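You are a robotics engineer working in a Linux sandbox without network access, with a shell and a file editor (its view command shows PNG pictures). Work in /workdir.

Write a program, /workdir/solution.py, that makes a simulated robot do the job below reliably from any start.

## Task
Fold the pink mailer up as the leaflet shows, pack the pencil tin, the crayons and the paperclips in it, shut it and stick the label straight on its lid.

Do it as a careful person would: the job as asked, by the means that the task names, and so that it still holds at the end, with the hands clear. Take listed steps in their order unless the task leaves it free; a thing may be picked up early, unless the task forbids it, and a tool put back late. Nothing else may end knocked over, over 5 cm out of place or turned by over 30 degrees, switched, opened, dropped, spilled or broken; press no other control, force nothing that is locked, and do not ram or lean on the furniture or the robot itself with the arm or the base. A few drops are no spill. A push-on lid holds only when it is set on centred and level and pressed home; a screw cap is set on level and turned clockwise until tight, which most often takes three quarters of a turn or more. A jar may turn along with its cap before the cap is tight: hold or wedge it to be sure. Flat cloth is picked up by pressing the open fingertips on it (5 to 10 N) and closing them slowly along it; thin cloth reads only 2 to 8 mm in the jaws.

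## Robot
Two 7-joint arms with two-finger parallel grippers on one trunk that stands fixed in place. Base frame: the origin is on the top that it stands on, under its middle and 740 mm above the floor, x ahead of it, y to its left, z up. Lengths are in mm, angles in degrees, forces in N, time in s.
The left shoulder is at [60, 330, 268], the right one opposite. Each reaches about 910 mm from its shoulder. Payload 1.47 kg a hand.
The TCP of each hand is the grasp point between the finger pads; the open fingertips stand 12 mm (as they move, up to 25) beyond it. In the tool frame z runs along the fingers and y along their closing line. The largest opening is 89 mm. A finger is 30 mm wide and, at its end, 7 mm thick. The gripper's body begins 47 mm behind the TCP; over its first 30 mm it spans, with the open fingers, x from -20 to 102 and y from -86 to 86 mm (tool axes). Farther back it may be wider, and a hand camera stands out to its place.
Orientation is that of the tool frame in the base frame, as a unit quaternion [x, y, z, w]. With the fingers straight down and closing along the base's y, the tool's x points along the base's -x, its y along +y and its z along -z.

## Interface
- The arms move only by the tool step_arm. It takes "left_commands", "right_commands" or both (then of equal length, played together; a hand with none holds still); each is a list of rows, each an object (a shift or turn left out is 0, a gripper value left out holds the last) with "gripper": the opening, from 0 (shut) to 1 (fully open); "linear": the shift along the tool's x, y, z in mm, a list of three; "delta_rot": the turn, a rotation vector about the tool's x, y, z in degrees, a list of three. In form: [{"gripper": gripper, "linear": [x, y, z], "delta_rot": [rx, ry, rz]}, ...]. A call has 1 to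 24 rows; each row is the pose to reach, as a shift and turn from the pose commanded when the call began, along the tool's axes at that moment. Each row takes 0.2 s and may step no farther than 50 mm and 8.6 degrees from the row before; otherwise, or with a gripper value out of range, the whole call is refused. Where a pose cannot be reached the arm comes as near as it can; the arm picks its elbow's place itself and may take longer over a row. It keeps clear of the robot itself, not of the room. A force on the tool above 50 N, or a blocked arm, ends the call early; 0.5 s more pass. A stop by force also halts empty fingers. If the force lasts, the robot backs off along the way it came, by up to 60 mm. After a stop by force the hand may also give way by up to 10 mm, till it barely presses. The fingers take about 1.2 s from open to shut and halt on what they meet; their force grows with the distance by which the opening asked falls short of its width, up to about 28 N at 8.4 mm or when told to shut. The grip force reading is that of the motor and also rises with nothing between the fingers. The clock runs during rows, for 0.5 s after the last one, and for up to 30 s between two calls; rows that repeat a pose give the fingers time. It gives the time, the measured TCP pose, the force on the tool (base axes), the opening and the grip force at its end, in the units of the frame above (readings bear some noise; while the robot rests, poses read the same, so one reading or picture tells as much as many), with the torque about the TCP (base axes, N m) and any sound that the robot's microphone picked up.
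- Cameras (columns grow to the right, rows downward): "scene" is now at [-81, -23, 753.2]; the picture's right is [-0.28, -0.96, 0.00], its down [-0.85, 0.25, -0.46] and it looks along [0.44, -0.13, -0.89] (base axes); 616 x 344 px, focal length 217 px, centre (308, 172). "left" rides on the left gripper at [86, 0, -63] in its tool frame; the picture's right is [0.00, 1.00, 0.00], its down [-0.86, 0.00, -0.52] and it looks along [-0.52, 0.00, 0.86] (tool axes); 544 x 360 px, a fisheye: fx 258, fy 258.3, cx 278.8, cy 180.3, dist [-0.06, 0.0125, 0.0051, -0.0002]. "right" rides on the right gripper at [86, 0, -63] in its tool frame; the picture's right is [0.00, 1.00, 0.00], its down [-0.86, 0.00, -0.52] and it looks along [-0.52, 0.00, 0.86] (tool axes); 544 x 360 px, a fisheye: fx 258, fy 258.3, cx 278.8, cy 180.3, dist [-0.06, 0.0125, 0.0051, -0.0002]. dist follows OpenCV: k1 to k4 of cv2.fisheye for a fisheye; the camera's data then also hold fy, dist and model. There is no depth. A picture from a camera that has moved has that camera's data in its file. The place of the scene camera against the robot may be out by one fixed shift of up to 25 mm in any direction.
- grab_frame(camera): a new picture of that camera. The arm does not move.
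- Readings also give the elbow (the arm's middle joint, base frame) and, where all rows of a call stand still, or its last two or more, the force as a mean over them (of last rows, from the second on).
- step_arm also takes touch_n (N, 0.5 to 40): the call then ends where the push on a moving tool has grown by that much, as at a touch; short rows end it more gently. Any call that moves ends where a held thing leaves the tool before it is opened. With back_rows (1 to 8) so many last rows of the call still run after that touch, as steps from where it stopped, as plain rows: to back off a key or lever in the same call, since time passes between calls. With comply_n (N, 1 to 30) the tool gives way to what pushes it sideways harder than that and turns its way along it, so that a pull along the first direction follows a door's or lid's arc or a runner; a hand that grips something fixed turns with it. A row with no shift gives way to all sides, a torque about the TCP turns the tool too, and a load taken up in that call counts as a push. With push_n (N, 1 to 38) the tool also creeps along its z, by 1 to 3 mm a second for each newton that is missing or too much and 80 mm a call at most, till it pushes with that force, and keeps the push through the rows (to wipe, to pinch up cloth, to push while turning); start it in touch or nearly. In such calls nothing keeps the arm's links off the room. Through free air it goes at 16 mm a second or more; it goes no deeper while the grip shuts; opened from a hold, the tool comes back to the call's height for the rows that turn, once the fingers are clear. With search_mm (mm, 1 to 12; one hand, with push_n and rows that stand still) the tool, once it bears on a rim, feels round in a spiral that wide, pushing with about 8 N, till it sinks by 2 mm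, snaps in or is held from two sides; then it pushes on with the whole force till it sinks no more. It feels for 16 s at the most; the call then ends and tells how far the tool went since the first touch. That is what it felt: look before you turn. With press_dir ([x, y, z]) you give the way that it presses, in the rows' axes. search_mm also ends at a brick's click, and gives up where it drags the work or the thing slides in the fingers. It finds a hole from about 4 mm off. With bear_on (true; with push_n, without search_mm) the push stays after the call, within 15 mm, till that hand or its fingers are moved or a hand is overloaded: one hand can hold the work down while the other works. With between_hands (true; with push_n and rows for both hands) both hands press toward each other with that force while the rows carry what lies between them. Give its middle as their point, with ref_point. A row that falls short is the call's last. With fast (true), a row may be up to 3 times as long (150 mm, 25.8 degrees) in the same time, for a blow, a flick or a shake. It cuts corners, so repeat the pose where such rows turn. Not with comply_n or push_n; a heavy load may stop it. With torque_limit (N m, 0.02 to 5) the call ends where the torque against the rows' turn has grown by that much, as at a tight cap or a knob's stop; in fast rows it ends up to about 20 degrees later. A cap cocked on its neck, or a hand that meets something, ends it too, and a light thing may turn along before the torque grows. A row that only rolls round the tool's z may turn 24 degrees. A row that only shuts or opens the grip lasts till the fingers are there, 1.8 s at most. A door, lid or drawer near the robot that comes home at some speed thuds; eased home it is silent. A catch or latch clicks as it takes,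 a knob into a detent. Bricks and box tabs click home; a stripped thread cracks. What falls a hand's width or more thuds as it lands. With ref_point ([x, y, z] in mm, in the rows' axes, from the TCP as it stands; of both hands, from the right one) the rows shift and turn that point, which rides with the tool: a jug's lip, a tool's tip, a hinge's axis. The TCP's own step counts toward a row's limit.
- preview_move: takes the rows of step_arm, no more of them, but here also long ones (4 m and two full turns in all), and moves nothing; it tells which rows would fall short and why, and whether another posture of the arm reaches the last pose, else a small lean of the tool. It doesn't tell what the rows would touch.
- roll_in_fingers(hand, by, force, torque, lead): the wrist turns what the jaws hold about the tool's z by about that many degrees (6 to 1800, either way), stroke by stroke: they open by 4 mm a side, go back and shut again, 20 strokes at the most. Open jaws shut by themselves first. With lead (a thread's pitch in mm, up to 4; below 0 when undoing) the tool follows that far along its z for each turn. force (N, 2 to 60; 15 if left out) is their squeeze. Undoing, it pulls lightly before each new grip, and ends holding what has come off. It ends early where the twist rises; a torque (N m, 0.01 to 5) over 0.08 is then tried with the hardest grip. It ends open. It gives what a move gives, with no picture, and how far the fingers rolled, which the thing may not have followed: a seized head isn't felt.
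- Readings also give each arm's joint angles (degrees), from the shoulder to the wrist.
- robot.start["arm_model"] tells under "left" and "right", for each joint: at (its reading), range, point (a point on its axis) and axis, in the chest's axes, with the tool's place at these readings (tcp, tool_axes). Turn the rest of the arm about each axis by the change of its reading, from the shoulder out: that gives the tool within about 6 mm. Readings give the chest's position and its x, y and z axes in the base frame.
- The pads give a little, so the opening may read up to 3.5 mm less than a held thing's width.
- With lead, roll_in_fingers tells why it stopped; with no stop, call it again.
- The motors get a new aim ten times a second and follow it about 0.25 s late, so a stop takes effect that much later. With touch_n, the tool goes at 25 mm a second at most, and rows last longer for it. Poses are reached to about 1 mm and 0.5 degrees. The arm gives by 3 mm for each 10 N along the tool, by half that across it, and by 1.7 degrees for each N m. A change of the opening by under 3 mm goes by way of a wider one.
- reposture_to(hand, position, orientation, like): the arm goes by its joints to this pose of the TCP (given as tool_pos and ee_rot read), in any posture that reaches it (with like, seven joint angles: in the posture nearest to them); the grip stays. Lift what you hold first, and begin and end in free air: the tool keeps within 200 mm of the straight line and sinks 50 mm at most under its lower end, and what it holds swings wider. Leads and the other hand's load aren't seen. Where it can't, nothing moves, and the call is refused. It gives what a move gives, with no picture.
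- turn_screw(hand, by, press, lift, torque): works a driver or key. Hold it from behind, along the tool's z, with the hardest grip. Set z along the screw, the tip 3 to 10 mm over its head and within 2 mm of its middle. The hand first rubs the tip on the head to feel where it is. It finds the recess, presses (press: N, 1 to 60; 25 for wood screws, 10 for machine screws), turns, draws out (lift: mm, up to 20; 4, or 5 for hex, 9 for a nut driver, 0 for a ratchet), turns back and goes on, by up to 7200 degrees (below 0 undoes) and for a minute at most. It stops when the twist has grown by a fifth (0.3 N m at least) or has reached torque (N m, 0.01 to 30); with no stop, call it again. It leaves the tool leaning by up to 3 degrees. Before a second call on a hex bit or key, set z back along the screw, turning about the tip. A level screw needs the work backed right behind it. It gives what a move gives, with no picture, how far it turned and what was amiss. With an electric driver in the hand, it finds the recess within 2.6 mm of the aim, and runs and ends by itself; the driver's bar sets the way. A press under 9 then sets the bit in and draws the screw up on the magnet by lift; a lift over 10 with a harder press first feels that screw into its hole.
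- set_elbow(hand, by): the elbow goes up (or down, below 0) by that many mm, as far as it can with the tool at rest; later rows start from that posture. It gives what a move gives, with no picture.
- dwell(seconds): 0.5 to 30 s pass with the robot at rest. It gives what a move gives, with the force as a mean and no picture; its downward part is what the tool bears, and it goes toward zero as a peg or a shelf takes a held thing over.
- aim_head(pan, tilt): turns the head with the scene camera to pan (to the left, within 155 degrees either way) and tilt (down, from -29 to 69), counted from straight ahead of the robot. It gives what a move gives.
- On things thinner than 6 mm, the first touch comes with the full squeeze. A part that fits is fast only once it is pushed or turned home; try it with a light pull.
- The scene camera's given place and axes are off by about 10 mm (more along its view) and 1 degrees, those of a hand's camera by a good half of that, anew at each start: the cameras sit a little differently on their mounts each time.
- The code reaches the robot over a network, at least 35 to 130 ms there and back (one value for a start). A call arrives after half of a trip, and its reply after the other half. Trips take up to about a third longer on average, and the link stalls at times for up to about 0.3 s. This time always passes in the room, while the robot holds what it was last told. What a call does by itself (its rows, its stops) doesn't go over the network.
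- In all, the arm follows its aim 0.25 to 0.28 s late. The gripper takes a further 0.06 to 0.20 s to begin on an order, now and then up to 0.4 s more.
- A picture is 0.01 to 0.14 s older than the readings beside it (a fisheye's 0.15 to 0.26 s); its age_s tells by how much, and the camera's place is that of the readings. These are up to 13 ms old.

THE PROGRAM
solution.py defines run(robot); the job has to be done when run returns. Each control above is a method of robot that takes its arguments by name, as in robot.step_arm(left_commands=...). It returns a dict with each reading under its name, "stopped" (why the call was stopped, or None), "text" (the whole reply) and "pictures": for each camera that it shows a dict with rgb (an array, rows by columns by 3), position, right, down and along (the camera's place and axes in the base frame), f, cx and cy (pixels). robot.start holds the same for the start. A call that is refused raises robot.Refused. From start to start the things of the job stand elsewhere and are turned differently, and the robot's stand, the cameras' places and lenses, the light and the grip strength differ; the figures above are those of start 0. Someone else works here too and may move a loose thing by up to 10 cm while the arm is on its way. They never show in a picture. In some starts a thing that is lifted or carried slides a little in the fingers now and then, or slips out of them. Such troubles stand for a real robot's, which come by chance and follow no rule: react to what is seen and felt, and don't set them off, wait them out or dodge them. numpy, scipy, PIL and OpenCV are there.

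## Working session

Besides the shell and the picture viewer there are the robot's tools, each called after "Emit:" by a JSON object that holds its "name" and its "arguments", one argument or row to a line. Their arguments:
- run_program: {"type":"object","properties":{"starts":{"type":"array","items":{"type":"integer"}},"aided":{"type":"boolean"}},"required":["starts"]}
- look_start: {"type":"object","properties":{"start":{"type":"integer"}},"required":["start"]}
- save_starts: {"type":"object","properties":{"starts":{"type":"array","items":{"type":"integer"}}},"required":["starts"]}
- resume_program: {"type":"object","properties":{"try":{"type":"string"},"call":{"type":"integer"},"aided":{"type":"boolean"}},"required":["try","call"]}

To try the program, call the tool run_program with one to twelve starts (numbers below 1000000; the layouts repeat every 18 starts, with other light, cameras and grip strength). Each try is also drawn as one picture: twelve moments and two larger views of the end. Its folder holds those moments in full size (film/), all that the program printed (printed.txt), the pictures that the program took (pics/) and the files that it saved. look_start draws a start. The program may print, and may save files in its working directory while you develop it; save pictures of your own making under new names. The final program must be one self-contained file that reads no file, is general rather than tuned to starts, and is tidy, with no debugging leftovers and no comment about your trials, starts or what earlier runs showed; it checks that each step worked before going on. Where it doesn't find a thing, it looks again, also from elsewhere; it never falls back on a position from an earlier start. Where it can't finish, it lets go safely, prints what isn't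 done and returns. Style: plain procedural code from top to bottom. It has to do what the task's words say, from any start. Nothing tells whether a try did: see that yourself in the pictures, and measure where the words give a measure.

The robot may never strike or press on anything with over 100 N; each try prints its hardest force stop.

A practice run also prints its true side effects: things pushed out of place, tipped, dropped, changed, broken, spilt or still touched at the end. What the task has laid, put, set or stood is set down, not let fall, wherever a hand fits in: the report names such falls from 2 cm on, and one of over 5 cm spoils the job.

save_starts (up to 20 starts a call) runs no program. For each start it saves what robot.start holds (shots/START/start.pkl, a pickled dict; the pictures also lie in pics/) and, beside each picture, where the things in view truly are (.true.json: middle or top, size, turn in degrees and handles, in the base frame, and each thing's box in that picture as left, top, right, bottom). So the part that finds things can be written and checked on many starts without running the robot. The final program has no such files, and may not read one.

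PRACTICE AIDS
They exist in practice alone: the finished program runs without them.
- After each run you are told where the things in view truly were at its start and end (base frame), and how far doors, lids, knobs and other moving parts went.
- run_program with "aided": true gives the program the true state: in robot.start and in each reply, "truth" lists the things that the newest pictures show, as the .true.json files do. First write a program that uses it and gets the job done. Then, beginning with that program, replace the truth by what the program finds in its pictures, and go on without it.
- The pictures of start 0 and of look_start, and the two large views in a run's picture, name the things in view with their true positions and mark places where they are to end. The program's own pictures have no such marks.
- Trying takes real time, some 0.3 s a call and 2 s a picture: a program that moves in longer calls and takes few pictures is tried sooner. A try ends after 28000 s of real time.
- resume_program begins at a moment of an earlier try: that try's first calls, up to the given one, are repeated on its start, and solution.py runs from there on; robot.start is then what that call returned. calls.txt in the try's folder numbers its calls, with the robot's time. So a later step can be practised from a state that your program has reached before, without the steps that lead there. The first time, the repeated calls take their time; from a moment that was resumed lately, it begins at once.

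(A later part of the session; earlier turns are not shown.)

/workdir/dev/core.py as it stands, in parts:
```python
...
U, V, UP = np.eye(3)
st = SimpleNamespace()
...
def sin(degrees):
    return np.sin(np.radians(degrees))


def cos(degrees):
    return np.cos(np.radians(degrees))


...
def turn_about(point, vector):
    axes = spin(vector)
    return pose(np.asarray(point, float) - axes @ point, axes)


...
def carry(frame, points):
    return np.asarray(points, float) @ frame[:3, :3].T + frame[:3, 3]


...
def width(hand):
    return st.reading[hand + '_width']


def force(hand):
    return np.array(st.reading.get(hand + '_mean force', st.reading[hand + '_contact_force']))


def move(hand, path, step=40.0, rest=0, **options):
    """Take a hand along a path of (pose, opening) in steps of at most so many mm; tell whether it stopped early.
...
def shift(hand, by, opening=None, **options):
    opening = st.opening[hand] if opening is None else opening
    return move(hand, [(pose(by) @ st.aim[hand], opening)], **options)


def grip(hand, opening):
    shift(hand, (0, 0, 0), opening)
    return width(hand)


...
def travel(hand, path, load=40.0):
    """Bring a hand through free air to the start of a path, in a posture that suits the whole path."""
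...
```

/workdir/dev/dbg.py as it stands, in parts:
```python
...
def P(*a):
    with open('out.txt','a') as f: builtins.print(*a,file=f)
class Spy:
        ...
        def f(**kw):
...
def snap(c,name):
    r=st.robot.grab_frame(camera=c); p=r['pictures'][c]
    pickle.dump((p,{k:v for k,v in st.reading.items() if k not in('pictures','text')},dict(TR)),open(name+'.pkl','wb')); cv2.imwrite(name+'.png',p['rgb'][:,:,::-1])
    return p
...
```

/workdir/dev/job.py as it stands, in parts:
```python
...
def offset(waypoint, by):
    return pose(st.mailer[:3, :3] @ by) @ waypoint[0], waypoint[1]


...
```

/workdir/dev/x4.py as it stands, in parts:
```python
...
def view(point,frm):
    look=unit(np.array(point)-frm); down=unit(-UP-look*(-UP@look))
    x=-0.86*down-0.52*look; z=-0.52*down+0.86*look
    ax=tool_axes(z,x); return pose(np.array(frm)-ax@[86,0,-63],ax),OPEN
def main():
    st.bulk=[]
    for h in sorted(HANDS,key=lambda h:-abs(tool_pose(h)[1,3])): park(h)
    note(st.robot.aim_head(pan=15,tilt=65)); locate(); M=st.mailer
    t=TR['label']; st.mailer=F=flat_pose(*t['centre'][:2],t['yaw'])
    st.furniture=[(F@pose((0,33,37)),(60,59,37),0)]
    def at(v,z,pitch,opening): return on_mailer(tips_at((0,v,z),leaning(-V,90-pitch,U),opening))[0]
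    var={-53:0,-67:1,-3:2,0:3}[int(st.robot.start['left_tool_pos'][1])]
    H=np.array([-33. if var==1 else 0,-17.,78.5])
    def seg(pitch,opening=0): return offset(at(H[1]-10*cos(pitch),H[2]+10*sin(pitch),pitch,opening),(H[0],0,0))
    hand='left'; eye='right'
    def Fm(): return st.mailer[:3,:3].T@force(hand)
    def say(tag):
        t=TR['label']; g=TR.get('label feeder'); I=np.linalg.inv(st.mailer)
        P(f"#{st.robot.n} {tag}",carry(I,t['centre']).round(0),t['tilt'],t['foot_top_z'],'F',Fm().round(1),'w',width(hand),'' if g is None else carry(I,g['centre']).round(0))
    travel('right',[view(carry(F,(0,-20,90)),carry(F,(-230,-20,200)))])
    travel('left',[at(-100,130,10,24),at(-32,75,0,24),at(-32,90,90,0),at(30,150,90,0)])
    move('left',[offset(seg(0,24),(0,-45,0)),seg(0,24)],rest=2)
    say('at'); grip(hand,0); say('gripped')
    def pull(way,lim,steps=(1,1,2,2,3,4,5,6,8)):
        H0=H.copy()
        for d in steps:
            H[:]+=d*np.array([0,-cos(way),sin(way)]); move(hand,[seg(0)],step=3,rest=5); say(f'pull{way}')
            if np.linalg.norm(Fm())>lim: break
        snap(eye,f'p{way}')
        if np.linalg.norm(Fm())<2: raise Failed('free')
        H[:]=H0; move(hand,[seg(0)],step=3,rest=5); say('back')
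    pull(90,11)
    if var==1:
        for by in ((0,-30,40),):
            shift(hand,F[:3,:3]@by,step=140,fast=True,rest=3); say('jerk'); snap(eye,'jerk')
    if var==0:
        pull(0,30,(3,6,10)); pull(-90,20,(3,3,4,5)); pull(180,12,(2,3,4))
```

Emit:
{"name": "run_program", "arguments": {
  "starts": [0,18],
  "aided": true
}}

```text
start 0: the program ran to its end; ended at 57 s after 32 calls; force stops 0; side effects: order label is still touched; picture: runs/049_start0/film.png
truly, at the start (base frame, mm): pink mailer middle [274.0, -97.0, 2.0], turned 91.0 degrees; pencil tin middle [30.0, -553.0, 8.0], turned -59.0 degrees; pink mailer inside top [270.0, -97.0, 3.0], turned 91.0 degrees; crayons middle [338.0, -481.0, 9.0], turned -88.0 degrees; paperclips middle [189.0, -430.0, 8.0], turned 61.0 degrees; label middle [266.0, 286.0, 75.0], turned 62.0 degrees; pink mailer front wall middle [376.0, -94.0, 2.0], turned to 0.0 degrees (shut 90.0, open 0.0); pink mailer right front ear middle [371.0, 39.0, 2.0], turned to -0.0 degrees (shut 90.0, open 0.0); pink mailer right outer wall middle [271.0, 49.0, 2.0], turned to -0.0 degrees (shut 90.0, open 0.0); pink mailer left front ear middle [378.0, -228.0, 2.0], turned to -0.0 degrees (shut 90.0, open 0.0); pink mailer right wall top middle [270.0, 90.0, 2.0], turned to 0.0 degrees (shut 90.0, open 0.0); pink mailer right inner wall middle [269.0, 130.0, 2.0], turned to 0.0 degrees (shut 90.0, open 0.0); pink mailer left outer wall middle [278.0, -243.0, 2.0], turned to -0.0 degrees (shut 90.0, open 0.0); pink mailer back wall middle [173.0, -100.0, 2.0], turned to -0.0 degrees (shut 90.0, open 0.0); pink mailer right back ear middle [171.0, 34.0, 2.0], turned to 0.0 degrees (shut 90.0, open 0.0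); pink mailer left wall top middle [279.0, -284.0, 2.0], turned to 0.0 degrees (shut 90.0, open 0.0)
truly, at the end (base frame, mm): pink mailer middle [274.0, -97.0, 2.0], turned 91.0 degrees; pencil tin middle [30.0, -553.0, 8.0], turned -59.0 degrees; pink mailer inside top [270.0, -97.0, 3.0], turned 91.0 degrees; crayons middle [338.0, -481.0, 9.0], turned -88.0 degrees; paperclips middle [189.0, -430.0, 8.0], turned 61.0 degrees; label middle [267.0, 286.0, 76.0], turned 62.0 degrees; label feeder middle [238.0, 301.0, 38.0], turned 62.0 degrees; pink mailer right inner wall middle [269.0, 130.0, 2.0], turned to 0.0 degrees (shut 90.0, open 0.0); pink mailer right wall top middle [270.0, 90.0, 2.0], turned to 0.0 degrees (shut 90.0, open 0.0); pink mailer right outer wall middle [271.0, 49.0, 2.0], turned to -0.0 degrees (shut 90.0, open 0.0); pink mailer right back ear middle [171.0, 34.0, 2.0], turned to 0.0 degrees (shut 90.0, open 0.0); pink mailer right lid wing middle [70.0, 23.0, 2.0], turned to 0.0 degrees (shut 90.0, open 0.0); pink mailer right front ear middle [371.0, 39.0, 2.0], turned to -0.0 degrees (shut 90.0, open 0.0); pink mailer back wall middle [173.0, -100.0, 2.0], turned to -0.0 degrees (shut 90.0, open 0.0); pink mailer lid middle [73.0, -102.0, 2.0], turned to -0.0 degrees (shut 90.0, open 0.0); pink mailer front wall middle [376.0, -94.0, 2.0], turned to 0.0 degrees (shut 90.0, open 0.0)
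truly, parts that move: pink mailer front wall turns from 90 (shut) to 0 (open) degrees: 0 at the start, 0 to 0 on the way, 0 at the end; pink mailer right front ear turns from 90 (shut) to 0 (open) degrees: -0 at the start, -0 to -0 on the way, -0 at the end; pink mailer right outer wall turns from 90 (shut) to 0 (open) degrees: -0 at the start, -0 to -0 on the way, -0 at the end; pink mailer left front ear turns from 90 (shut) to 0 (open) degrees: -0 at the start, -0 to -0 on the way, -0 at the end; pink mailer right wall top turns from 90 (shut) to 0 (open) degrees: 0 at the start, 0 to 0 on the way, 0 at the end; pink mailer right inner wall turns from 90 (shut) to 0 (open) degrees: 0 at the start, 0 to 0 on the way, 0 at the end; pink mailer left outer wall turns from 90 (shut) to 0 (open) degrees: -0 at the start, -0 to -0 on the way, -0 at the end; pink mailer back wall turns from 90 (shut) to 0 (open) degrees: -0 at the start, -0 to -0 on the way, -0 at the end

start 18: the program ran to its end; ended at 35 s after 19 calls; force stops 0; side effects: order label feed is still touched; order label is still touched; picture: runs/049_start18/film.png
truly, at the start (base frame, mm): pink mailer middle [274.0, -97.0, 2.0], turned 91.0 degrees; pencil tin middle [30.0, -553.0, 8.0], turned -59.0 degrees; pink mailer inside top [270.0, -97.0, 3.0], turned 91.0 degrees; crayons middle [338.0, -481.0, 9.0], turned -88.0 degrees; paperclips middle [188.0, -430.0, 8.0], turned 61.0 degrees; label middle [266.0, 286.0, 75.0], turned 62.0 degrees; pink mailer front wall middle [376.0, -94.0, 2.0], turned to 0.0 degrees (shut 90.0, open 0.0); pink mailer right front ear middle [371.0, 39.0, 2.0], turned to -0.0 degrees (shut 90.0, open 0.0); pink mailer left front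 ear middle [378.0, -228.0, 2.0], turned to -0.0 degrees (shut 90.0, open 0.0); pink mailer right outer wall middle [271.0, 49.0, 2.0], turned to -0.0 degrees (shut 90.0, open 0.0); pink mailer right wall top middle [270.0, 90.0, 2.0], turned to 0.0 degrees (shut 90.0, open 0.0); pink mailer left outer wall middle [278.0, -243.0, 2.0], turned to -0.0 degrees (shut 90.0, open 0.0); pink mailer right inner wall middle [269.0, 130.0, 2.0], turned to 0.0 degrees (shut 90.0, open 0.0); pink mailer left wall top middle [279.0, -284.0, 2.0], turned to 0.0 degrees (shut 90.0, open 0.0); pink mailer back wall middle [173.0, -100.0, 2.0], turned to -0.0 degrees (shut 90.0, open 0.0); pink mailer right back ear middle [171.0, 34.0, 2.0], turned to 0.0 degrees (shut 90.0, open 0.0)
truly, at the end (base frame, mm): pink mailer middle [274.0, -97.0, 2.0], turned 91.0 degrees; pencil tin middle [30.0, -553.0, 8.0], turned -59.0 degrees; pink mailer inside top [270.0, -97.0, 3.0], turned 91.0 degrees; crayons middle [338.0, -481.0, 9.0], turned -88.0 degrees; paperclips middle [188.0, -430.0, 8.0], turned 61.0 degrees; label middle [293.0, 273.0, 102.0], turned 64.0 degrees; label feeder middle [276.0, 281.0, 56.0], turned 64.0 degrees; pink mailer right inner wall middle [269.0, 130.0, 2.0], turned to 0.0 degrees (shut 90.0, open 0.0); pink mailer right wall top middle [270.0, 90.0, 2.0], turned to 0.0 degrees (shut 90.0, open 0.0); pink mailer right outer wall middle [271.0, 49.0, 2.0], turned to -0.0 degrees (shut 90.0, open 0.0); pink mailer right back ear middle [171.0, 34.0, 2.0], turned to 0.0 degrees (shut 90.0, open 0.0); pink mailer right lid wing middle [70.0, 23.0, 2.0], turned to 0.0 degrees (shut 90.0, open 0.0); pink mailer right front ear middle [371.0, 39.0, 2.0], turned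 to -0.0 degrees (shut 90.0, open 0.0); pink mailer back wall middle [173.0, -100.0, 2.0], turned to -0.0 degrees (shut 90.0, open 0.0); pink mailer lid middle [73.0, -102.0, 2.0], turned to -0.0 degrees (shut 90.0, open 0.0); pink mailer front wall middle [376.0, -94.0, 2.0], turned to 0.0 degrees (shut 90.0, open 0.0)
truly, parts that move: pink mailer front wall turns from 90 (shut) to 0 (open) degrees: 0 at the start, 0 to 0 on the way, 0 at the end; pink mailer right front ear turns from 90 (shut) to 0 (open) degrees: -0 at the start, -0 to -0 on the way, -0 at the end; pink mailer left front ear turns from 90 (shut) to 0 (open) degrees: -0 at the start, -0 to -0 on the way, -0 at the end; pink mailer right outer wall turns from 90 (shut) to 0 (open) degrees: -0 at the start, -0 to -0 on the way, -0 at the end; pink mailer right wall top turns from 90 (shut) to 0 (open) degrees: 0 at the start, 0 to 0 on the way, 0 at the end; pink mailer left outer wall turns from 90 (shut) to 0 (open) degrees: -0 at the start, -0 to -0 on the way, -0 at the end; pink mailer right inner wall turns from 90 (shut) to 0 (open) degrees: 0 at the start, 0 to 0 on the way, 0 at the end; pink mailer left wall top turns from 90 (shut) to 0 (open) degrees: 0 at the start, 0 to 0 on the way, 0 at the end
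```

```bash
cd /workdir && for d in runs/049*; do echo $d; cut -c1-130 $d/out.txt; done
```

```text
runs/049_start0
#11 at [ 0. -0. 75.] 0 [74.0, 76.0] F [-0.1  0.5  0.1] w 23.9 [-0. 33. 38.]
#12 gripped [ 0. -0. 76.] 0 [74.0, 77.0] F [ 0.3  0.5 -2.4] w 0.6 [-0. 33. 38.]
#13 pull90 [-0.  1. 77.] 1 [75.0, 78.0] F [ 0.2  2.  -6.4] w 0.6 [ 0. 34. 38.]
#14 pull90 [-0.  1. 77.] 1 [76.0, 79.0] F [-0.   2.3 -6.6] w 0.6 [ 0. 34. 39.]
#15 pull90 [-0.  2. 78.] 2 [76.0, 80.0] F [  0.1   4.2 -14. ] w 0.6 [ 0. 34. 39.]
#17 back [-0.  1. 76.] 0 [75.0, 78.0] F [ -2.4  -0.2 -10.7] w 0.6 [-0. 33. 38.]
#18 pull0 [ 0. -0. 76.] 0 [74.0, 77.0] F [ -0.6   5.5 -12.9] w 0.6 [-0. 33. 38.]
#19 pull0 [ 1. -3. 75.] 0 [74.0, 76.0] F [ -0.1   9.3 -10.2] w 0.6 [ 0. 30. 38.]
#20 pull0 [ -0. -15.  75.] 0 [74.0, 76.0] F [  0.2   6.9 -10.3] w 0.6 [ 0. 18. 38.]
#22 back [ 0. -4. 78.] 2 [76.0, 80.0] F [  0.2 -12.2  -2.2] w 0.6 [ 0. 27. 39.]
#23 pull-90 [ 0. -2. 75.] 0 [74.0, 76.0] F [-0.2 -7.4 -4.7] w 0.6 [ 1. 31. 38.]
#24 pull-90 [ 0. -2. 75.] 0 [74.0, 76.0] F [-0.7 -6.8  4.3] w 0.6 [ 1. 31. 38.]
#25 pull-90 [ 0. -2. 75.] 0 [74.0, 76.0] F [-1.1 -7.2 16. ] w 0.6 [ 1. 31. 38.]
#26 pull-90 [ 0. -2. 75.] 0 [74.0, 76.0] F [-1.8 -7.3 29.8] w 0.6 [ 1. 31. 38.]
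#28 back [ 0. -1. 77.] 1 [75.0, 78.0] F [-0.4 -4.6 -7.5] w 0.6 [ 1. 31. 38.]
#29 pull180 [ 0. -1. 77.] 1 [76.0, 78.0] F [-0.3 -7.5 -5.2] w 0.6 [ 0. 32. 39.]
#30 pull180 [ 0. -0. 78.] 2 [76.0, 79.0] F [  0.4 -11.8  -2.3] w 0.6 [-0. 33. 39.]
#32 back [ 0. -1. 76.] 0 [75.0, 77.0] F [-0.6 -3.5 -8.6] w 0.6 [ 0. 32. 38.]
end 57.2 real 62 cpu 1
runs/049_start18
#11 at [ 0. -0. 75.] 0 [74.0, 76.0] F [ 0.1  0.7 -0.5] w 24.0 [-0. 33. 38.]
#12 gripped [ 0. -0. 75.] 0 [74.0, 77.0] F [ 0.   0.8 -0.5] w 0.5 [-0. 33. 38.]
#13 pull90 [-0.  1. 77.] 1 [76.0, 79.0] F [-1.2  1.4 -6. ] w 0.5 [ 1. 33. 38.]
#14 pull90 [ 0.  1. 77.] 1 [76.0, 79.0] F [-0.1  3.8 -7.6] w 1.0 [ 1. 33. 39.]
#15 pull90 [ 0.  1. 78.] 2 [76.0, 81.0] F [  0.4   5.  -14.5] w 1.0 [ 1. 33. 39.]
#17 back [ 0. -0. 77.] 0 [75.0, 78.0] F [ -2.6  -0.5 -10.5] w 0.5 [ 1. 33. 38.]
#18 jerk [  1. -30. 102.] 20 [85.0, 119.0] F [ -1.    0.1 -14.8] w 6.0 [  0. -11.  56.]
end 34.5 real 32 cpu 1
```

```bash
cd /workdir
python - <<'E'
s=open('dev/x4.py').read()
s=s.replace("H=np.array([-33. if var==1 else 0,-17.,78.5])","H=np.array([0,-17.5,76.5])").replace("grip(hand,0); say('gripped')","grip(hand,7); say('gripped')").replace("def seg(pitch,opening=0)","def seg(pitch,opening=7)")
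i=s.index("    pull(90,11)")
s=s[:i]+'''    pull(90,11,(4,2,1,1,1,1,1,2,2,3,4,5))
    move(hand,[at(-27,90,0,30),at(-22,105,0,30),at(-12,108,10,30)],step=6,rest=3); say('over')
    for v in (-8,-4,0,4,8,14,20):
        move(hand,[at(v,104,10,30)],step=3,rest=3); say(f'over{v}')
        if np.linalg.norm(Fm())>10: break
    snap(eye,'over')
'''
open('dev/x4.py','w').write(s)
E
./b core job dbg x4
```

```text
18:23:56
```

Emit:
{"name": "run_program", "arguments": {
  "starts": [0],
  "aided": true
}}

```text
start 0: the program ran to its end; ended at 52 s after 29 calls; force stops 0; side effects: order label is still touched; picture: runs/050_start0/film.png
truly, at the start (base frame, mm): pink mailer middle [274.0, -97.0, 2.0], turned 91.0 degrees; pencil tin middle [30.0, -553.0, 8.0], turned -59.0 degrees; pink mailer inside top [270.0, -97.0, 3.0], turned 91.0 degrees; crayons middle [338.0, -481.0, 9.0], turned -88.0 degrees; paperclips middle [189.0, -430.0, 8.0], turned 61.0 degrees; label middle [266.0, 286.0, 75.0], turned 62.0 degrees; pink mailer front wall middle [376.0, -94.0, 2.0], turned to 0.0 degrees (shut 90.0, open 0.0); pink mailer right front ear middle [371.0, 39.0, 2.0], turned to -0.0 degrees (shut 90.0, open 0.0); pink mailer right outer wall middle [271.0, 49.0, 2.0], turned to -0.0 degrees (shut 90.0, open 0.0); pink mailer left front ear middle [378.0, -228.0, 2.0], turned to -0.0 degrees (shut 90.0, open 0.0); pink mailer right wall top middle [270.0, 90.0, 2.0], turned to 0.0 degrees (shut 90.0, open 0.0); pink mailer right inner wall middle [269.0, 130.0, 2.0], turned to 0.0 degrees (shut 90.0, open 0.0); pink mailer left outer wall middle [278.0, -243.0, 2.0], turned to -0.0 degrees (shut 90.0, open 0.0); pink mailer back wall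 middle [173.0, -100.0, 2.0], turned to -0.0 degrees (shut 90.0, open 0.0); pink mailer right back ear middle [171.0, 34.0, 2.0], turned to 0.0 degrees (shut 90.0, open 0.0); pink mailer left wall top middle [279.0, -284.0, 2.0], turned to 0.0 degrees (shut 90.0, open 0.0)
truly, at the end (base frame, mm): pink mailer middle [274.0, -97.0, 2.0], turned 91.0 degrees; pencil tin middle [30.0, -553.0, 8.0], turned -59.0 degrees; pink mailer inside top [270.0, -97.0, 3.0], turned 91.0 degrees; crayons middle [338.0, -481.0, 9.0], turned -88.0 degrees; paperclips middle [189.0, -430.0, 8.0], turned 61.0 degrees; label middle [267.0, 286.0, 79.0], turned 62.0 degrees; label feeder middle [237.0, 301.0, 38.0], turned 62.0 degrees; pink mailer right inner wall middle [269.0, 130.0, 2.0], turned to 0.0 degrees (shut 90.0, open 0.0); pink mailer right wall top middle [270.0, 90.0, 2.0], turned to 0.0 degrees (shut 90.0, open 0.0); pink mailer right outer wall middle [271.0, 49.0, 2.0], turned to -0.0 degrees (shut 90.0, open 0.0); pink mailer right back ear middle [171.0, 34.0, 2.0], turned to 0.0 degrees (shut 90.0, open 0.0); pink mailer right lid wing middle [70.0, 23.0, 2.0], turned to 0.0 degrees (shut 90.0, open 0.0); pink mailer right front ear middle [371.0, 39.0, 2.0], turned to -0.0 degrees (shut 90.0, open 0.0); pink mailer back wall middle [173.0, -100.0, 2.0], turned to -0.0 degrees (shut 90.0, open 0.0); pink mailer lid middle [73.0, -102.0, 2.0], turned to -0.0 degrees (shut 90.0, open 0.0); pink mailer front wall middle [376.0, -94.0, 2.0], turned to 0.0 degrees (shut 90.0, open 0.0)
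truly, parts that move: pink mailer front wall turns from 90 (shut) to 0 (open) degrees: 0 at the start, 0 to 0 on the way, 0 at the end; pink mailer right front ear turns from 90 (shut) to 0 (open) degrees: -0 at the start, -0 to -0 on the way, -0 at the end; pink mailer right outer wall turns from 90 (shut) to 0 (open) degrees: -0 at the start, -0 to -0 on the way, -0 at the end; pink mailer left front ear turns from 90 (shut) to 0 (open) degrees: -0 at the start, -0 to -0 on the way, -0 at the end; pink mailer right wall top turns from 90 (shut) to 0 (open) degrees: 0 at the start, 0 to 0 on the way, 0 at the end; pink mailer right inner wall turns from 90 (shut) to 0 (open) degrees: 0 at the start, 0 to 0 on the way, 0 at the end; pink mailer left outer wall turns from 90 (shut) to 0 (open) degrees: -0 at the start, -0 to -0 on the way, -0 at the end; pink mailer back wall turns from 90 (shut) to 0 (open) degrees: -0 at the start, -0 to -0 on the way, -0 at the end
```

```bash
cd /workdir && for d in runs/050*; do echo $d; cut -c1-130 $d/out.txt; done
```

```text
runs/050_start0
#11 at [ 0. -0. 75.] 0 [74.0, 76.0] F [-0.2  0.4 -0.3] w 24.2 [-0. 33. 38.]
#12 gripped [ 0. -0. 75.] 0 [74.0, 76.0] F [-0.2  0.5  0.1] w 7.9 [-0. 33. 38.]
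#13 pull90 [ 0. -0. 77.] 0 [74.0, 79.0] F [-0.  -0.1 -0.3] w 7.9 [-0. 33. 38.]
#14 pull90 [ 0. -0. 79.] 0 [74.0, 84.0] F [-0.1  0.  -0.1] w 7.9 [-0. 33. 38.]
#15 pull90 [ 0. -0. 80.] 0 [74.0, 86.0] F [-0.   0.2  0.1] w 7.9 [-0. 33. 38.]
#16 pull90 [-0.  1. 80.] 1 [76.0, 85.0] F [ 0.   1.3 -4.1] w 4.2 [ 0. 34. 38.]
#17 pull90 [-1.  2. 81.] 1 [76.0, 85.0] F [ 1.7  2.9 -7.2] w 4.2 [-1. 34. 39.]
#18 pull90 [-1.  2. 81.] 1 [76.0, 87.0] F [ 0.6  4.6 -8.2] w 5.2 [-1. 34. 39.]
#19 pull90 [-1.  2. 82.] 1 [76.0, 87.0] F [-0.   4.1 -7.9] w 5.2 [-1. 34. 39.]
#20 pull90 [-0.  2. 83.] 2 [77.0, 90.0] F [ -0.2   5.  -14.2] w 5.7 [ 0. 34. 40.]
#22 back [ 0. -1. 75.] 0 [74.0, 77.0] F [ 2.2 -1.9 -7.9] w 0.6 [-0. 33. 38.]
#23 over [ 0. -1. 91.] 0 [74.0, 108.0] F [-0.3  0.2 -0. ] w 30.1 [-0. 33. 38.]
#24 over-8 [ 0. -1. 88.] 0 [74.0, 102.0] F [-0.2  0.1  0.1] w 30.1 [-0. 33. 38.]
#25 over-4 [ 0. -1. 85.] 0 [74.0, 96.0] F [0.5 0.2 0. ] w 30.1 [-0. 33. 38.]
#26 over0 [ 0. -1. 81.] 0 [74.0, 87.0] F [ 0.  -4.3  0.5] w 30.1 [-0. 33. 38.]
#27 over4 [ 0. -1. 80.] 0 [74.0, 86.0] F [-0.3 -7.2  1.9] w 29.4 [-0. 33. 38.]
#28 over8 [ 0. -1. 79.] 0 [74.0, 84.0] F [-0.5 -9.3  3.9] w 29.4 [-0. 33. 38.]
end 51.9 real 65 cpu 1
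```

```bash
cd /workdir && python - <<'E'
s=open('dev/x4.py').read()
s=s.replace("H=np.array([0,-17.5,76.5])","H=np.array([0,-20,75.3])").replace("grip(hand,7); say('gripped')","W=(0,0,17,0)[var]; var==1 or grip(hand,W); say('gripped')").replace("def seg(pitch,opening=7)","def seg(pitch,opening=17)")
i=s.index("    pull(90,11")
s=s[:i]+'''    if var==0: shift(hand,F[:3,:3]@(0,-70,0),0,step=36,rest=3); say('out')
    if var==1: move(hand,[seg(0,0)]*3+[offset(seg(0,0),(0,-25,70))],step=38,rest=3); say('out')
    if var==2: H[1]=-17; pull(90,11,(10,5,3,2,2,2,2,2,2,3,4,5))
    snap(eye,'over'); say('seen')
'''
open('dev/x4.py','w').write(s)
E
./b core job dbg x4
```

```text
18:27:33
```

Emit:
{"name": "run_program", "arguments": {
  "starts": [0,18,36],
  "aided": true
}}

```text
start 0: the program ran to its end; ended at 26 s after 14 calls; force stops 0; side effects: order label is still touched; picture: runs/051_start0/film.png
truly, at the start (base frame, mm): pink mailer middle [274.0, -97.0, 2.0], turned 91.0 degrees; pencil tin middle [30.0, -553.0, 8.0], turned -59.0 degrees; pink mailer inside top [270.0, -97.0, 3.0], turned 91.0 degrees; crayons middle [338.0, -481.0, 9.0], turned -88.0 degrees; paperclips middle [189.0, -430.0, 8.0], turned 61.0 degrees; label middle [266.0, 286.0, 75.0], turned 62.0 degrees; pink mailer front wall middle [376.0, -94.0, 2.0], turned to 0.0 degrees (shut 90.0, open 0.0); pink mailer right front ear middle [371.0, 39.0, 2.0], turned to -0.0 degrees (shut 90.0, open 0.0); pink mailer right outer wall middle [271.0, 49.0, 2.0], turned to -0.0 degrees (shut 90.0, open 0.0); pink mailer left front ear middle [378.0, -228.0, 2.0], turned to -0.0 degrees (shut 90.0, open 0.0); pink mailer right wall top middle [270.0, 90.0,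 2.0], turned to 0.0 degrees (shut 90.0, open 0.0); pink mailer right inner wall middle [269.0, 130.0, 2.0], turned to 0.0 degrees (shut 90.0, open 0.0); pink mailer left outer wall middle [278.0, -243.0, 2.0], turned to -0.0 degrees (shut 90.0, open 0.0); pink mailer back wall middle [173.0, -100.0, 2.0], turned to -0.0 degrees (shut 90.0, open 0.0); pink mailer right back ear middle [171.0, 34.0, 2.0], turned to 0.0 degrees (shut 90.0, open 0.0); pink mailer left wall top middle [279.0, -284.0, 2.0], turned to 0.0 degrees (shut 90.0, open 0.0)
truly, at the end (base frame, mm): pink mailer middle [274.0, -97.0, 2.0], turned 91.0 degrees; pencil tin middle [30.0, -553.0, 8.0], turned -59.0 degrees; pink mailer inside top [270.0, -97.0, 3.0], turned 91.0 degrees; crayons middle [338.0, -481.0, 9.0], turned -88.0 degrees; paperclips middle [189.0, -430.0, 8.0], turned 61.0 degrees; label middle [325.0, 255.0, 75.0], turned 62.0 degrees; label feeder middle [296.0, 271.0, 38.0], turned 62.0 degrees; pink mailer right inner wall middle [269.0, 130.0, 2.0], turned to 0.0 degrees (shut 90.0, open 0.0); pink mailer right wall top middle [270.0, 90.0, 2.0], turned to 0.0 degrees (shut 90.0, open 0.0); pink mailer right outer wall middle [271.0, 49.0, 2.0], turned to -0.0 degrees (shut 90.0, open 0.0); pink mailer right back ear middle [171.0, 34.0, 2.0], turned to 0.0 degrees (shut 90.0, open 0.0); pink mailer right front ear middle [371.0, 39.0, 2.0], turned to -0.0 degrees (shut 90.0, open 0.0); pink mailer right lid wing middle [70.0, 23.0, 2.0], turned to 0.0 degrees (shut 90.0, open 0.0); pink mailer back wall middle [173.0, -100.0, 2.0], turned to -0.0 degrees (shut 90.0, open 0.0); pink mailer lid middle [73.0, -102.0, 2.0], turned to -0.0 degrees (shut 90.0, open 0.0);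 pink mailer front wall middle [376.0, -94.0, 2.0], turned to 0.0 degrees (shut 90.0, open 0.0)
truly, parts that move: pink mailer front wall turns from 90 (shut) to 0 (open) degrees: 0 at the start, 0 to 0 on the way, 0 at the end; pink mailer right front ear turns from 90 (shut) to 0 (open) degrees: -0 at the start, -0 to -0 on the way, -0 at the end; pink mailer right outer wall turns from 90 (shut) to 0 (open) degrees: -0 at the start, -0 to -0 on the way, -0 at the end; pink mailer left front ear turns from 90 (shut) to 0 (open) degrees: -0 at the start, -0 to -0 on the way, -0 at the end; pink mailer right wall top turns from 90 (shut) to 0 (open) degrees: 0 at the start, 0 to 0 on the way, 0 at the end; pink mailer right inner wall turns from 90 (shut) to 0 (open) degrees: 0 at the start, 0 to 0 on the way, 0 at the end; pink mailer left outer wall turns from 90 (shut) to 0 (open) degrees: -0 at the start, -0 to -0 on the way, -0 at the end; pink mailer back wall turns from 90 (shut) to 0 (open) degrees: -0 at the start, -0 to -0 on the way, -0 at the end

start 18: the program ran to its end; ended at 26 s after 13 calls; force stops 0; side effects: order label feed tipped; order label is still touched; picture: runs/051_start18/film.png
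truly, at the start (base frame, mm): pink mailer middle [274.0, -97.0, 2.0], turned 91.0 degrees; pencil tin middle [30.0, -553.0, 8.0], turned -59.0 degrees; pink mailer inside top [270.0, -97.0, 3.0], turned 91.0 degrees; crayons middle [338.0, -481.0, 9.0], turned -88.0 degrees; paperclips middle [188.0, -430.0, 8.0], turned 61.0 degrees; label middle [266.0, 286.0, 75.0], turned 62.0 degrees; pink mailer front wall middle [376.0, -94.0, 2.0], turned to 0.0 degrees (shut 90.0, open 0.0); pink mailer right front ear middle [371.0, 39.0, 2.0], turned to -0.0 degrees (shut 90.0, open 0.0); pink mailer left front ear middle [378.0, -228.0, 2.0], turned to -0.0 degrees (shut 90.0, open 0.0); pink mailer right outer wall middle [271.0, 49.0, 2.0], turned to -0.0 degrees (shut 90.0, open 0.0); pink mailer right wall top middle [270.0, 90.0, 2.0], turned to 0.0 degrees (shut 90.0, open 0.0); pink mailer left outer wall middle [278.0, -243.0, 2.0], turned to -0.0 degrees (shut 90.0, open 0.0); pink mailer right inner wall middle [269.0, 130.0, 2.0], turned to 0.0 degrees (shut 90.0, open 0.0); pink mailer left wall top middle [279.0, -284.0, 2.0], turned to 0.0 degrees (shut 90.0, open 0.0); pink mailer back wall middle [173.0, -100.0, 2.0], turned to -0.0 degrees (shut 90.0, open 0.0); pink mailer right back ear middle [171.0, 34.0, 2.0], turned to 0.0 degrees (shut 90.0, open 0.0)
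truly, at the end (base frame, mm): pink mailer middle [274.0, -97.0, 2.0], turned 91.0 degrees; pencil tin middle [30.0, -553.0, 8.0], turned -59.0 degrees; pink mailer inside top [270.0, -97.0, 3.0], turned 91.0 degrees; crayons middle [338.0, -481.0, 9.0], turned -88.0 degrees; paperclips middle [188.0, -430.0, 8.0], turned 61.0 degrees; label middle [295.0, 270.0, 116.0], turned 62.0 degrees; label feeder middle [293.0, 271.0, 66.0], turned 62.0 degrees; pink mailer right inner wall middle [269.0, 130.0, 2.0], turned to 0.0 degrees (shut 90.0, open 0.0); pink mailer right wall top middle [270.0, 90.0, 2.0], turned to 0.0 degrees (shut 90.0, open 0.0); pink mailer right outer wall middle [271.0, 49.0, 2.0], turned to -0.0 degrees (shut 90.0, open 0.0); pink mailer right back ear middle [171.0, 34.0, 2.0], turned to 0.0 degrees (shut 90.0, open 0.0); pink mailer right lid wing middle [70.0, 23.0, 2.0], turned to 0.0 degrees (shut 90.0, open 0.0); pink mailer right front ear middle [371.0, 39.0, 2.0], turned to -0.0 degrees (shut 90.0, open 0.0); pink mailer back wall middle [173.0, -100.0, 2.0], turned to -0.0 degrees (shut 90.0, open 0.0); pink mailer lid middle [73.0, -102.0, 2.0], turned to -0.0 degrees (shut 90.0, open 0.0); pink mailer front wall middle [376.0, -94.0, 2.0], turned to 0.0 degrees (shut 90.0, open 0.0)
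truly, parts that move: pink mailer front wall turns from 90 (shut) to 0 (open) degrees: 0 at the start, 0 to 0 on the way, 0 at the end; pink mailer right front ear turns from 90 (shut) to 0 (open) degrees: -0 at the start, -0 to -0 on the way, -0 at the end; pink mailer left front ear turns from 90 (shut) to 0 (open) degrees: -0 at the start, -0 to -0 on the way, -0 at the end; pink mailer right outer wall turns from 90 (shut) to 0 (open) degrees: -0 at the start, -0 to -0 on the way, -0 at the end; pink mailer right wall top turns from 90 (shut) to 0 (open) degrees: 0 at the start, 0 to 0 on the way, 0 at the end; pink mailer left outer wall turns from 90 (shut) to 0 (open) degrees: -0 at the start, -0 to -0 on the way, -0 at the end; pink mailer right inner wall turns from 90 (shut) to 0 (open) degrees: 0 at the start, 0 to 0 on the way, 0 at the end; pink mailer left wall top turns from 90 (shut) to 0 (open) degrees: 0 at the start, 0 to 0 on the way, 0 at the end

start 36: the program ran to its end; ended at 49 s after 25 calls; force stops 0; side effects: order label is still touched; picture: runs/051_start36/film.png
truly, at the start (base frame, mm): pink mailer middle [274.0, -97.0, 2.0], turned 91.0 degrees; pencil tin middle [30.0, -553.0, 8.0], turned -59.0 degrees; pink mailer inside top [270.0, -97.0, 3.0], turned 91.0 degrees; crayons middle [338.0, -481.0, 9.0], turned -88.0 degrees; paperclips middle [189.0, -430.0, 8.0], turned 61.0 degrees; label middle [266.0, 286.0, 75.0], turned 62.0 degrees; pink mailer right front ear middle [371.0, 39.0, 2.0], turned to -0.0 degrees (shut 90.0, open 0.0); pink mailer front wall middle [376.0, -94.0, 2.0], turned to 0.0 degrees (shut 90.0, open 0.0); pink mailer right outer wall middle [271.0, 49.0, 2.0],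 turned to -0.0 degrees (shut 90.0, open 0.0); pink mailer right wall top middle [270.0, 90.0, 2.0], turned to 0.0 degrees (shut 90.0, open 0.0); pink mailer right inner wall middle [269.0, 130.0, 2.0], turned to 0.0 degrees (shut 90.0, open 0.0); pink mailer left front ear middle [378.0, -228.0, 2.0], turned to -0.0 degrees (shut 90.0, open 0.0); pink mailer right back ear middle [171.0, 34.0, 2.0], turned to 0.0 degrees (shut 90.0, open 0.0); pink mailer left outer wall middle [278.0, -243.0, 2.0], turned to -0.0 degrees (shut 90.0, open 0.0); pink mailer back wall middle [173.0, -100.0, 2.0], turned to -0.0 degrees (shut 90.0, open 0.0); pink mailer left wall top middle [279.0, -284.0, 2.0], turned to 0.0 degrees (shut 90.0, open 0.0)
truly, at the end (base frame, mm): pink mailer middle [274.0, -97.0, 2.0], turned 91.0 degrees; pencil tin middle [30.0, -553.0, 8.0], turned -59.0 degrees; pink mailer inside top [270.0, -97.0, 3.0], turned 91.0 degrees; crayons middle [338.0, -481.0, 9.0], turned -88.0 degrees; paperclips middle [189.0, -430.0, 8.0], turned 61.0 degrees; label middle [266.0, 286.0, 91.0], turned 62.0 degrees; label feeder middle [237.0, 301.0, 38.0], turned 62.0 degrees; pink mailer right inner wall middle [269.0, 130.0, 2.0], turned to 0.0 degrees (shut 90.0, open 0.0); pink mailer right wall top middle [270.0, 90.0, 2.0], turned to 0.0 degrees (shut 90.0, open 0.0); pink mailer right outer wall middle [271.0, 49.0, 2.0], turned to -0.0 degrees (shut 90.0, open 0.0); pink mailer right back ear middle [171.0, 34.0, 2.0], turned to 0.0 degrees (shut 90.0, open 0.0); pink mailer right lid wing middle [70.0, 23.0, 2.0], turned to 0.0 degrees (shut 90.0, open 0.0); pink mailer right front ear middle [371.0, 39.0, 2.0], turned to -0.0 degrees (shut 90.0, open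 0.0); pink mailer back wall middle [173.0, -100.0, 2.0], turned to -0.0 degrees (shut 90.0, open 0.0); pink mailer lid middle [73.0, -102.0, 2.0], turned to -0.0 degrees (shut 90.0, open 0.0); pink mailer front wall middle [376.0, -94.0, 2.0], turned to 0.0 degrees (shut 90.0, open 0.0)
truly, parts that move: pink mailer right front ear turns from 90 (shut) to 0 (open) degrees: -0 at the start, -0 to -0 on the way, -0 at the end; pink mailer front wall turns from 90 (shut) to 0 (open) degrees: 0 at the start, 0 to 0 on the way, 0 at the end; pink mailer right outer wall turns from 90 (shut) to 0 (open) degrees: -0 at the start, -0 to -0 on the way, -0 at the end; pink mailer right wall top turns from 90 (shut) to 0 (open) degrees: 0 at the start, 0 to 0 on the way, 0 at the end; pink mailer right inner wall turns from 90 (shut) to 0 (open) degrees: 0 at the start, 0 to 0 on the way, 0 at the end; pink mailer left front ear turns from 90 (shut) to 0 (open) degrees: -0 at the start, -0 to -0 on the way, -0 at the end; pink mailer right back ear turns from 90 (shut) to 0 (open) degrees: 0 at the start, 0 to 0 on the way, 0 at the end; pink mailer left outer wall turns from 90 (shut) to 0 (open) degrees: -0 at the start, -0 to -0 on the way, -0 at the end
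```

```bash
cd /workdir && for d in runs/051*; do echo $d; cut -c1-130 $d/out.txt; done
```

```text
runs/051_start0
#11 at [ 0. -0. 75.] 0 [74.0, 76.0] F [-0.1  0.5  0.1] w 23.9 [-0. 33. 38.]
#12 gripped [ 0. -0. 75.] 0 [74.0, 76.0] F [-0.2 -0.   0.4] w 0.5 [-0. 33. 38.]
#13 out [  0. -67.  75.] 0 [74.0, 76.0] F [-0.4 10.2  0.9] w 0.5 [  1. -34.  38.]
#14 seen [  0. -67.  75.] 0 [74.0, 76.0] F [-0.4 10.2  0.9] w 0.5 [  1. -34.  38.]
end 25.8 real 21 cpu 1
runs/051_start18
#11 at [ 0. -0. 75.] 0 [74.0, 76.0] F [-0.   0.8 -0.6] w 24.0 [-0. 33. 38.]
#11 gripped [ 0. -0. 75.] 0 [74.0, 76.0] F [-0.   0.8 -0.6] w 24.0 [-0. 33. 38.]
#12 out [ -1. -33. 116.] 38 [85.0, 147.0] F [ -0.2   0.8 -18.5] w 11.1 [ -1. -31.  66.]
#13 seen [ -1. -33. 116.] 39 [85.0, 147.0] F [ -0.2   0.8 -18.5] w 11.1 [ -1. -31.  66.]
end 26.3 real 21 cpu 1
runs/051_start36
#11 at [ 0. -0. 75.] 0 [74.0, 76.0] F [-0.3  0.4 -0.2] w 24.0 [-0. 33. 38.]
#12 gripped [ 0. -0. 75.] 0 [74.0, 76.0] F [ 0.4 -0.2 -0.1] w 16.7 [-0. 33. 38.]
#13 pull90 [ 0. -0. 78.] 0 [74.0, 82.0] F [0.  0.  0.1] w 16.7 [-0. 33. 38.]
#14 pull90 [ 0. -0. 84.] 0 [74.0, 94.0] F [ 0.4 -0.2 -0.1] w 16.7 [-0. 33. 38.]
#15 pull90 [ 0. -0. 86.] 0 [74.0, 98.0] F [ 0.  -0.1 -0.2] w 16.7 [-0. 33. 38.]
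#16 pull90 [ 0. -0. 87.] 0 [74.0, 99.0] F [-0.3  0.   0.3] w 16.7 [-0. 33. 38.]
#17 pull90 [ 0. -0. 88.] 0 [74.0, 101.0] F [0.3 0.  0. ] w 16.7 [-0. 33. 38.]
#18 pull90 [ 0. -0. 88.] 0 [74.0, 102.0] F [-0.1 -0.1 -0.1] w 16.7 [-0. 33. 38.]
#19 pull90 [ 0. -0. 89.] 0 [74.0, 103.0] F [-0.  -0.1  0. ] w 16.7 [-0. 33. 38.]
#20 pull90 [ 0. -0. 89.] 0 [74.0, 104.0] F [-0.3 -0.1 -0. ] w 16.7 [-0. 33. 38.]
#21 pull90 [ 0. -0. 90.] 0 [74.0, 105.0] F [ 0.1 -0.1 -0.1] w 16.7 [-0. 33. 38.]
#22 pull90 [ 0. -0. 90.] 0 [74.0, 106.0] F [ 0.2 -0.1  0.1] w 16.7 [-0. 33. 38.]
#23 pull90 [ 0. -0. 91.] 0 [74.0, 107.0] F [-0.  -0.   0.2] w 16.7 [-0. 33. 38.]
#24 pull90 [ 0. -0. 91.] 0 [74.0, 108.0] F [0.1 0.1 0.2] w 16.7 [-0. 33. 38.]
Traceback (most recent call last):
  File "solution.py", line 722, in run
    try: main()
         ~~~~^^
  File "solution.py", line 802, in main
    if var==2: H[1]=-17; pull(90,11,(10,5,3,2,2,2,2,2,2,3,4,5))
                         ~~~~^^^^^^^^^^^^^^^^^^^^^^^^^^^^^^^^^^
  File "solution.py", line 798, in pull
    if np.linalg.norm(Fm())<2: raise Failed('free')
                               ^^^^^^^^^^^^^^^^^^^^
<run_path>.Failed: free

end 48.5 real 44 cpu 1
```

```bash
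cd /workdir && python - <<'E'
s=open('dev/x4.py').read()
i=s.index("    var={-53")
s=s[:i]+'''    H=np.array([0,-17.,76.5])
    def seg(pitch,opening=0): return offset(at(H[1]-14*cos(pitch),H[2]+14*sin(pitch),pitch,opening),(H[0],0,0))
    hand='left'; eye='right'
    def Fm(): return st.mailer[:3,:3].T@force(hand)
    def say(tag):
        t=TR['label']; g=TR.get('label feeder'); I=np.linalg.inv(st.mailer)
        P(f"#{st.robot.n} {tag}",carry(I,t['centre']).round(0),t['tilt'],t['foot_top_z'],'F',Fm().round(0),'T',(I[:3,:3]@st.reading['left_wrist_torque']).round(1),'w',width(hand),'' if g is None else g['tilt'])
    travel('right',[view(carry(F,(0,-20,90)),carry(F,(-230,-20,170)))])
    travel('left',[at(-100,130,10,24),at(-32,75,0,24),at(-32,90,90,0),at(30,150,90,0)])
    def turn(angles):
        for p in angles:
            move(hand,[seg(p)],step=6,rest=3); f=Fm(); H[1:]+=np.where(abs(f[1:])>1,f[1:],0)/3
        say(f'turn{p}')
    def pull(p,lim):
        for d in (1,1,1,2,2,3,4,5,6,8):
            H[:]+=d*np.array([0,-cos(p),sin(p)]); move(hand,[seg(p)],step=3,rest=5); say(f'pull{p}')
            if -Fm()[2]>lim: break
    for u in (-33,33,0):
        H[:]=u,-17,75.7
        move('left',[offset(seg(0,24),(0,-50,50)),offset(seg(0,24),(0,-45,0)),seg(0,24)],rest=2); grip(hand,0); say(f'gripped{u}')
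        turn((15,30,45,60,75,90)); H0=H.copy(); pull(90,7); snap(eye,f'p{u}')
        if u:
            H[:]=H0; turn((90,))
            for r in (2,4,7,10,14):
                move(hand,[(F@turn_about((u/2,0,75),-V*r*np.sign(u))@np.linalg.inv(F)@seg(90)[0],0)],rest=4); say(f'roll{r}')
                if np.linalg.norm(Fm())>16: break
            snap(eye,f'r{u}'); move(hand,[seg(90)]); grip(hand,20); shift(hand,50*UP,rest=5); snap(eye,f'l{u}'); say('left')
'''
open('dev/x4.py','w').write(s)
E
./b core job dbg x4
```

```text
18:29:15
```

Emit:
{"name": "run_program", "arguments": {
  "starts": [0],
  "aided": true
}}

```text
start 0: the program ran to its end; ended at 140 s after 85 calls; force stops 0; side effects: order label is still touched; picture: runs/052_start0/film.png
truly, at the start (base frame, mm): pink mailer middle [274.0, -97.0, 2.0], turned 91.0 degrees; pencil tin middle [30.0, -553.0, 8.0], turned -59.0 degrees; pink mailer inside top [270.0, -97.0, 3.0], turned 91.0 degrees; crayons middle [338.0, -481.0, 9.0], turned -88.0 degrees; paperclips middle [189.0, -430.0, 8.0], turned 61.0 degrees; label middle [266.0, 286.0, 75.0], turned 62.0 degrees; pink mailer front wall middle [376.0, -94.0, 2.0], turned to 0.0 degrees (shut 90.0, open 0.0); pink mailer right front ear middle [371.0, 39.0, 2.0], turned to -0.0 degrees (shut 90.0, open 0.0); pink mailer right outer wall middle [271.0, 49.0, 2.0], turned to -0.0 degrees (shut 90.0, open 0.0); pink mailer left front ear middle [378.0, -228.0, 2.0], turned to -0.0 degrees (shut 90.0, open 0.0); pink mailer right wall top middle [270.0, 90.0, 2.0], turned to 0.0 degrees (shut 90.0, open 0.0); pink mailer right inner wall middle [269.0, 130.0, 2.0], turned to 0.0 degrees (shut 90.0, open 0.0); pink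 mailer left outer wall middle [278.0, -243.0, 2.0], turned to -0.0 degrees (shut 90.0, open 0.0); pink mailer back wall middle [173.0, -100.0, 2.0], turned to -0.0 degrees (shut 90.0, open 0.0); pink mailer right back ear middle [171.0, 34.0, 2.0], turned to 0.0 degrees (shut 90.0, open 0.0); pink mailer left wall top middle [279.0, -284.0, 2.0], turned to 0.0 degrees (shut 90.0, open 0.0)
truly, at the end (base frame, mm): pink mailer middle [274.0, -97.0, 2.0], turned 91.0 degrees; pencil tin middle [30.0, -553.0, 8.0], turned -59.0 degrees; pink mailer inside top [270.0, -97.0, 3.0], turned 91.0 degrees; crayons middle [338.0, -481.0, 9.0], turned -88.0 degrees; paperclips middle [189.0, -430.0, 8.0], turned 61.0 degrees; label middle [266.0, 286.0, 92.0], turned 62.0 degrees; label feeder middle [237.0, 301.0, 38.0], turned 62.0 degrees; pink mailer right inner wall middle [269.0, 130.0, 2.0], turned to 0.0 degrees (shut 90.0, open 0.0); pink mailer right wall top middle [270.0, 90.0, 2.0], turned to 0.0 degrees (shut 90.0, open 0.0); pink mailer right outer wall middle [271.0, 49.0, 2.0], turned to -0.0 degrees (shut 90.0, open 0.0); pink mailer right back ear middle [171.0, 34.0, 2.0], turned to 0.0 degrees (shut 90.0, open 0.0); pink mailer right lid wing middle [70.0, 23.0, 2.0], turned to 0.0 degrees (shut 90.0, open 0.0); pink mailer right front ear middle [371.0, 39.0, 2.0], turned to -0.0 degrees (shut 90.0, open 0.0); pink mailer back wall middle [173.0, -100.0, 2.0], turned to -0.0 degrees (shut 90.0, open 0.0); pink mailer lid middle [73.0, -102.0, 2.0], turned to -0.0 degrees (shut 90.0, open 0.0); pink mailer front wall middle [376.0, -94.0, 2.0], turned to 0.0 degrees (shut 90.0, open 0.0)
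truly, parts that move: pink mailer front wall turns from 90 (shut) to 0 (open) degrees: 0 at the start, 0 to 0 on the way, 0 at the end; pink mailer right front ear turns from 90 (shut) to 0 (open) degrees: -0 at the start, -0 to -0 on the way, -0 at the end; pink mailer right outer wall turns from 90 (shut) to 0 (open) degrees: -0 at the start, -0 to -0 on the way, -0 at the end; pink mailer left front ear turns from 90 (shut) to 0 (open) degrees: -0 at the start, -0 to -0 on the way, -0 at the end; pink mailer right wall top turns from 90 (shut) to 0 (open) degrees: 0 at the start, 0 to 0 on the way, 0 at the end; pink mailer right inner wall turns from 90 (shut) to 0 (open) degrees: 0 at the start, 0 to 0 on the way, 0 at the end; pink mailer left outer wall turns from 90 (shut) to 0 (open) degrees: -0 at the start, -0 to -0 on the way, -0 at the end; pink mailer back wall turns from 90 (shut) to 0 (open) degrees: -0 at the start, -0 to -0 on the way, -0 at the end
```

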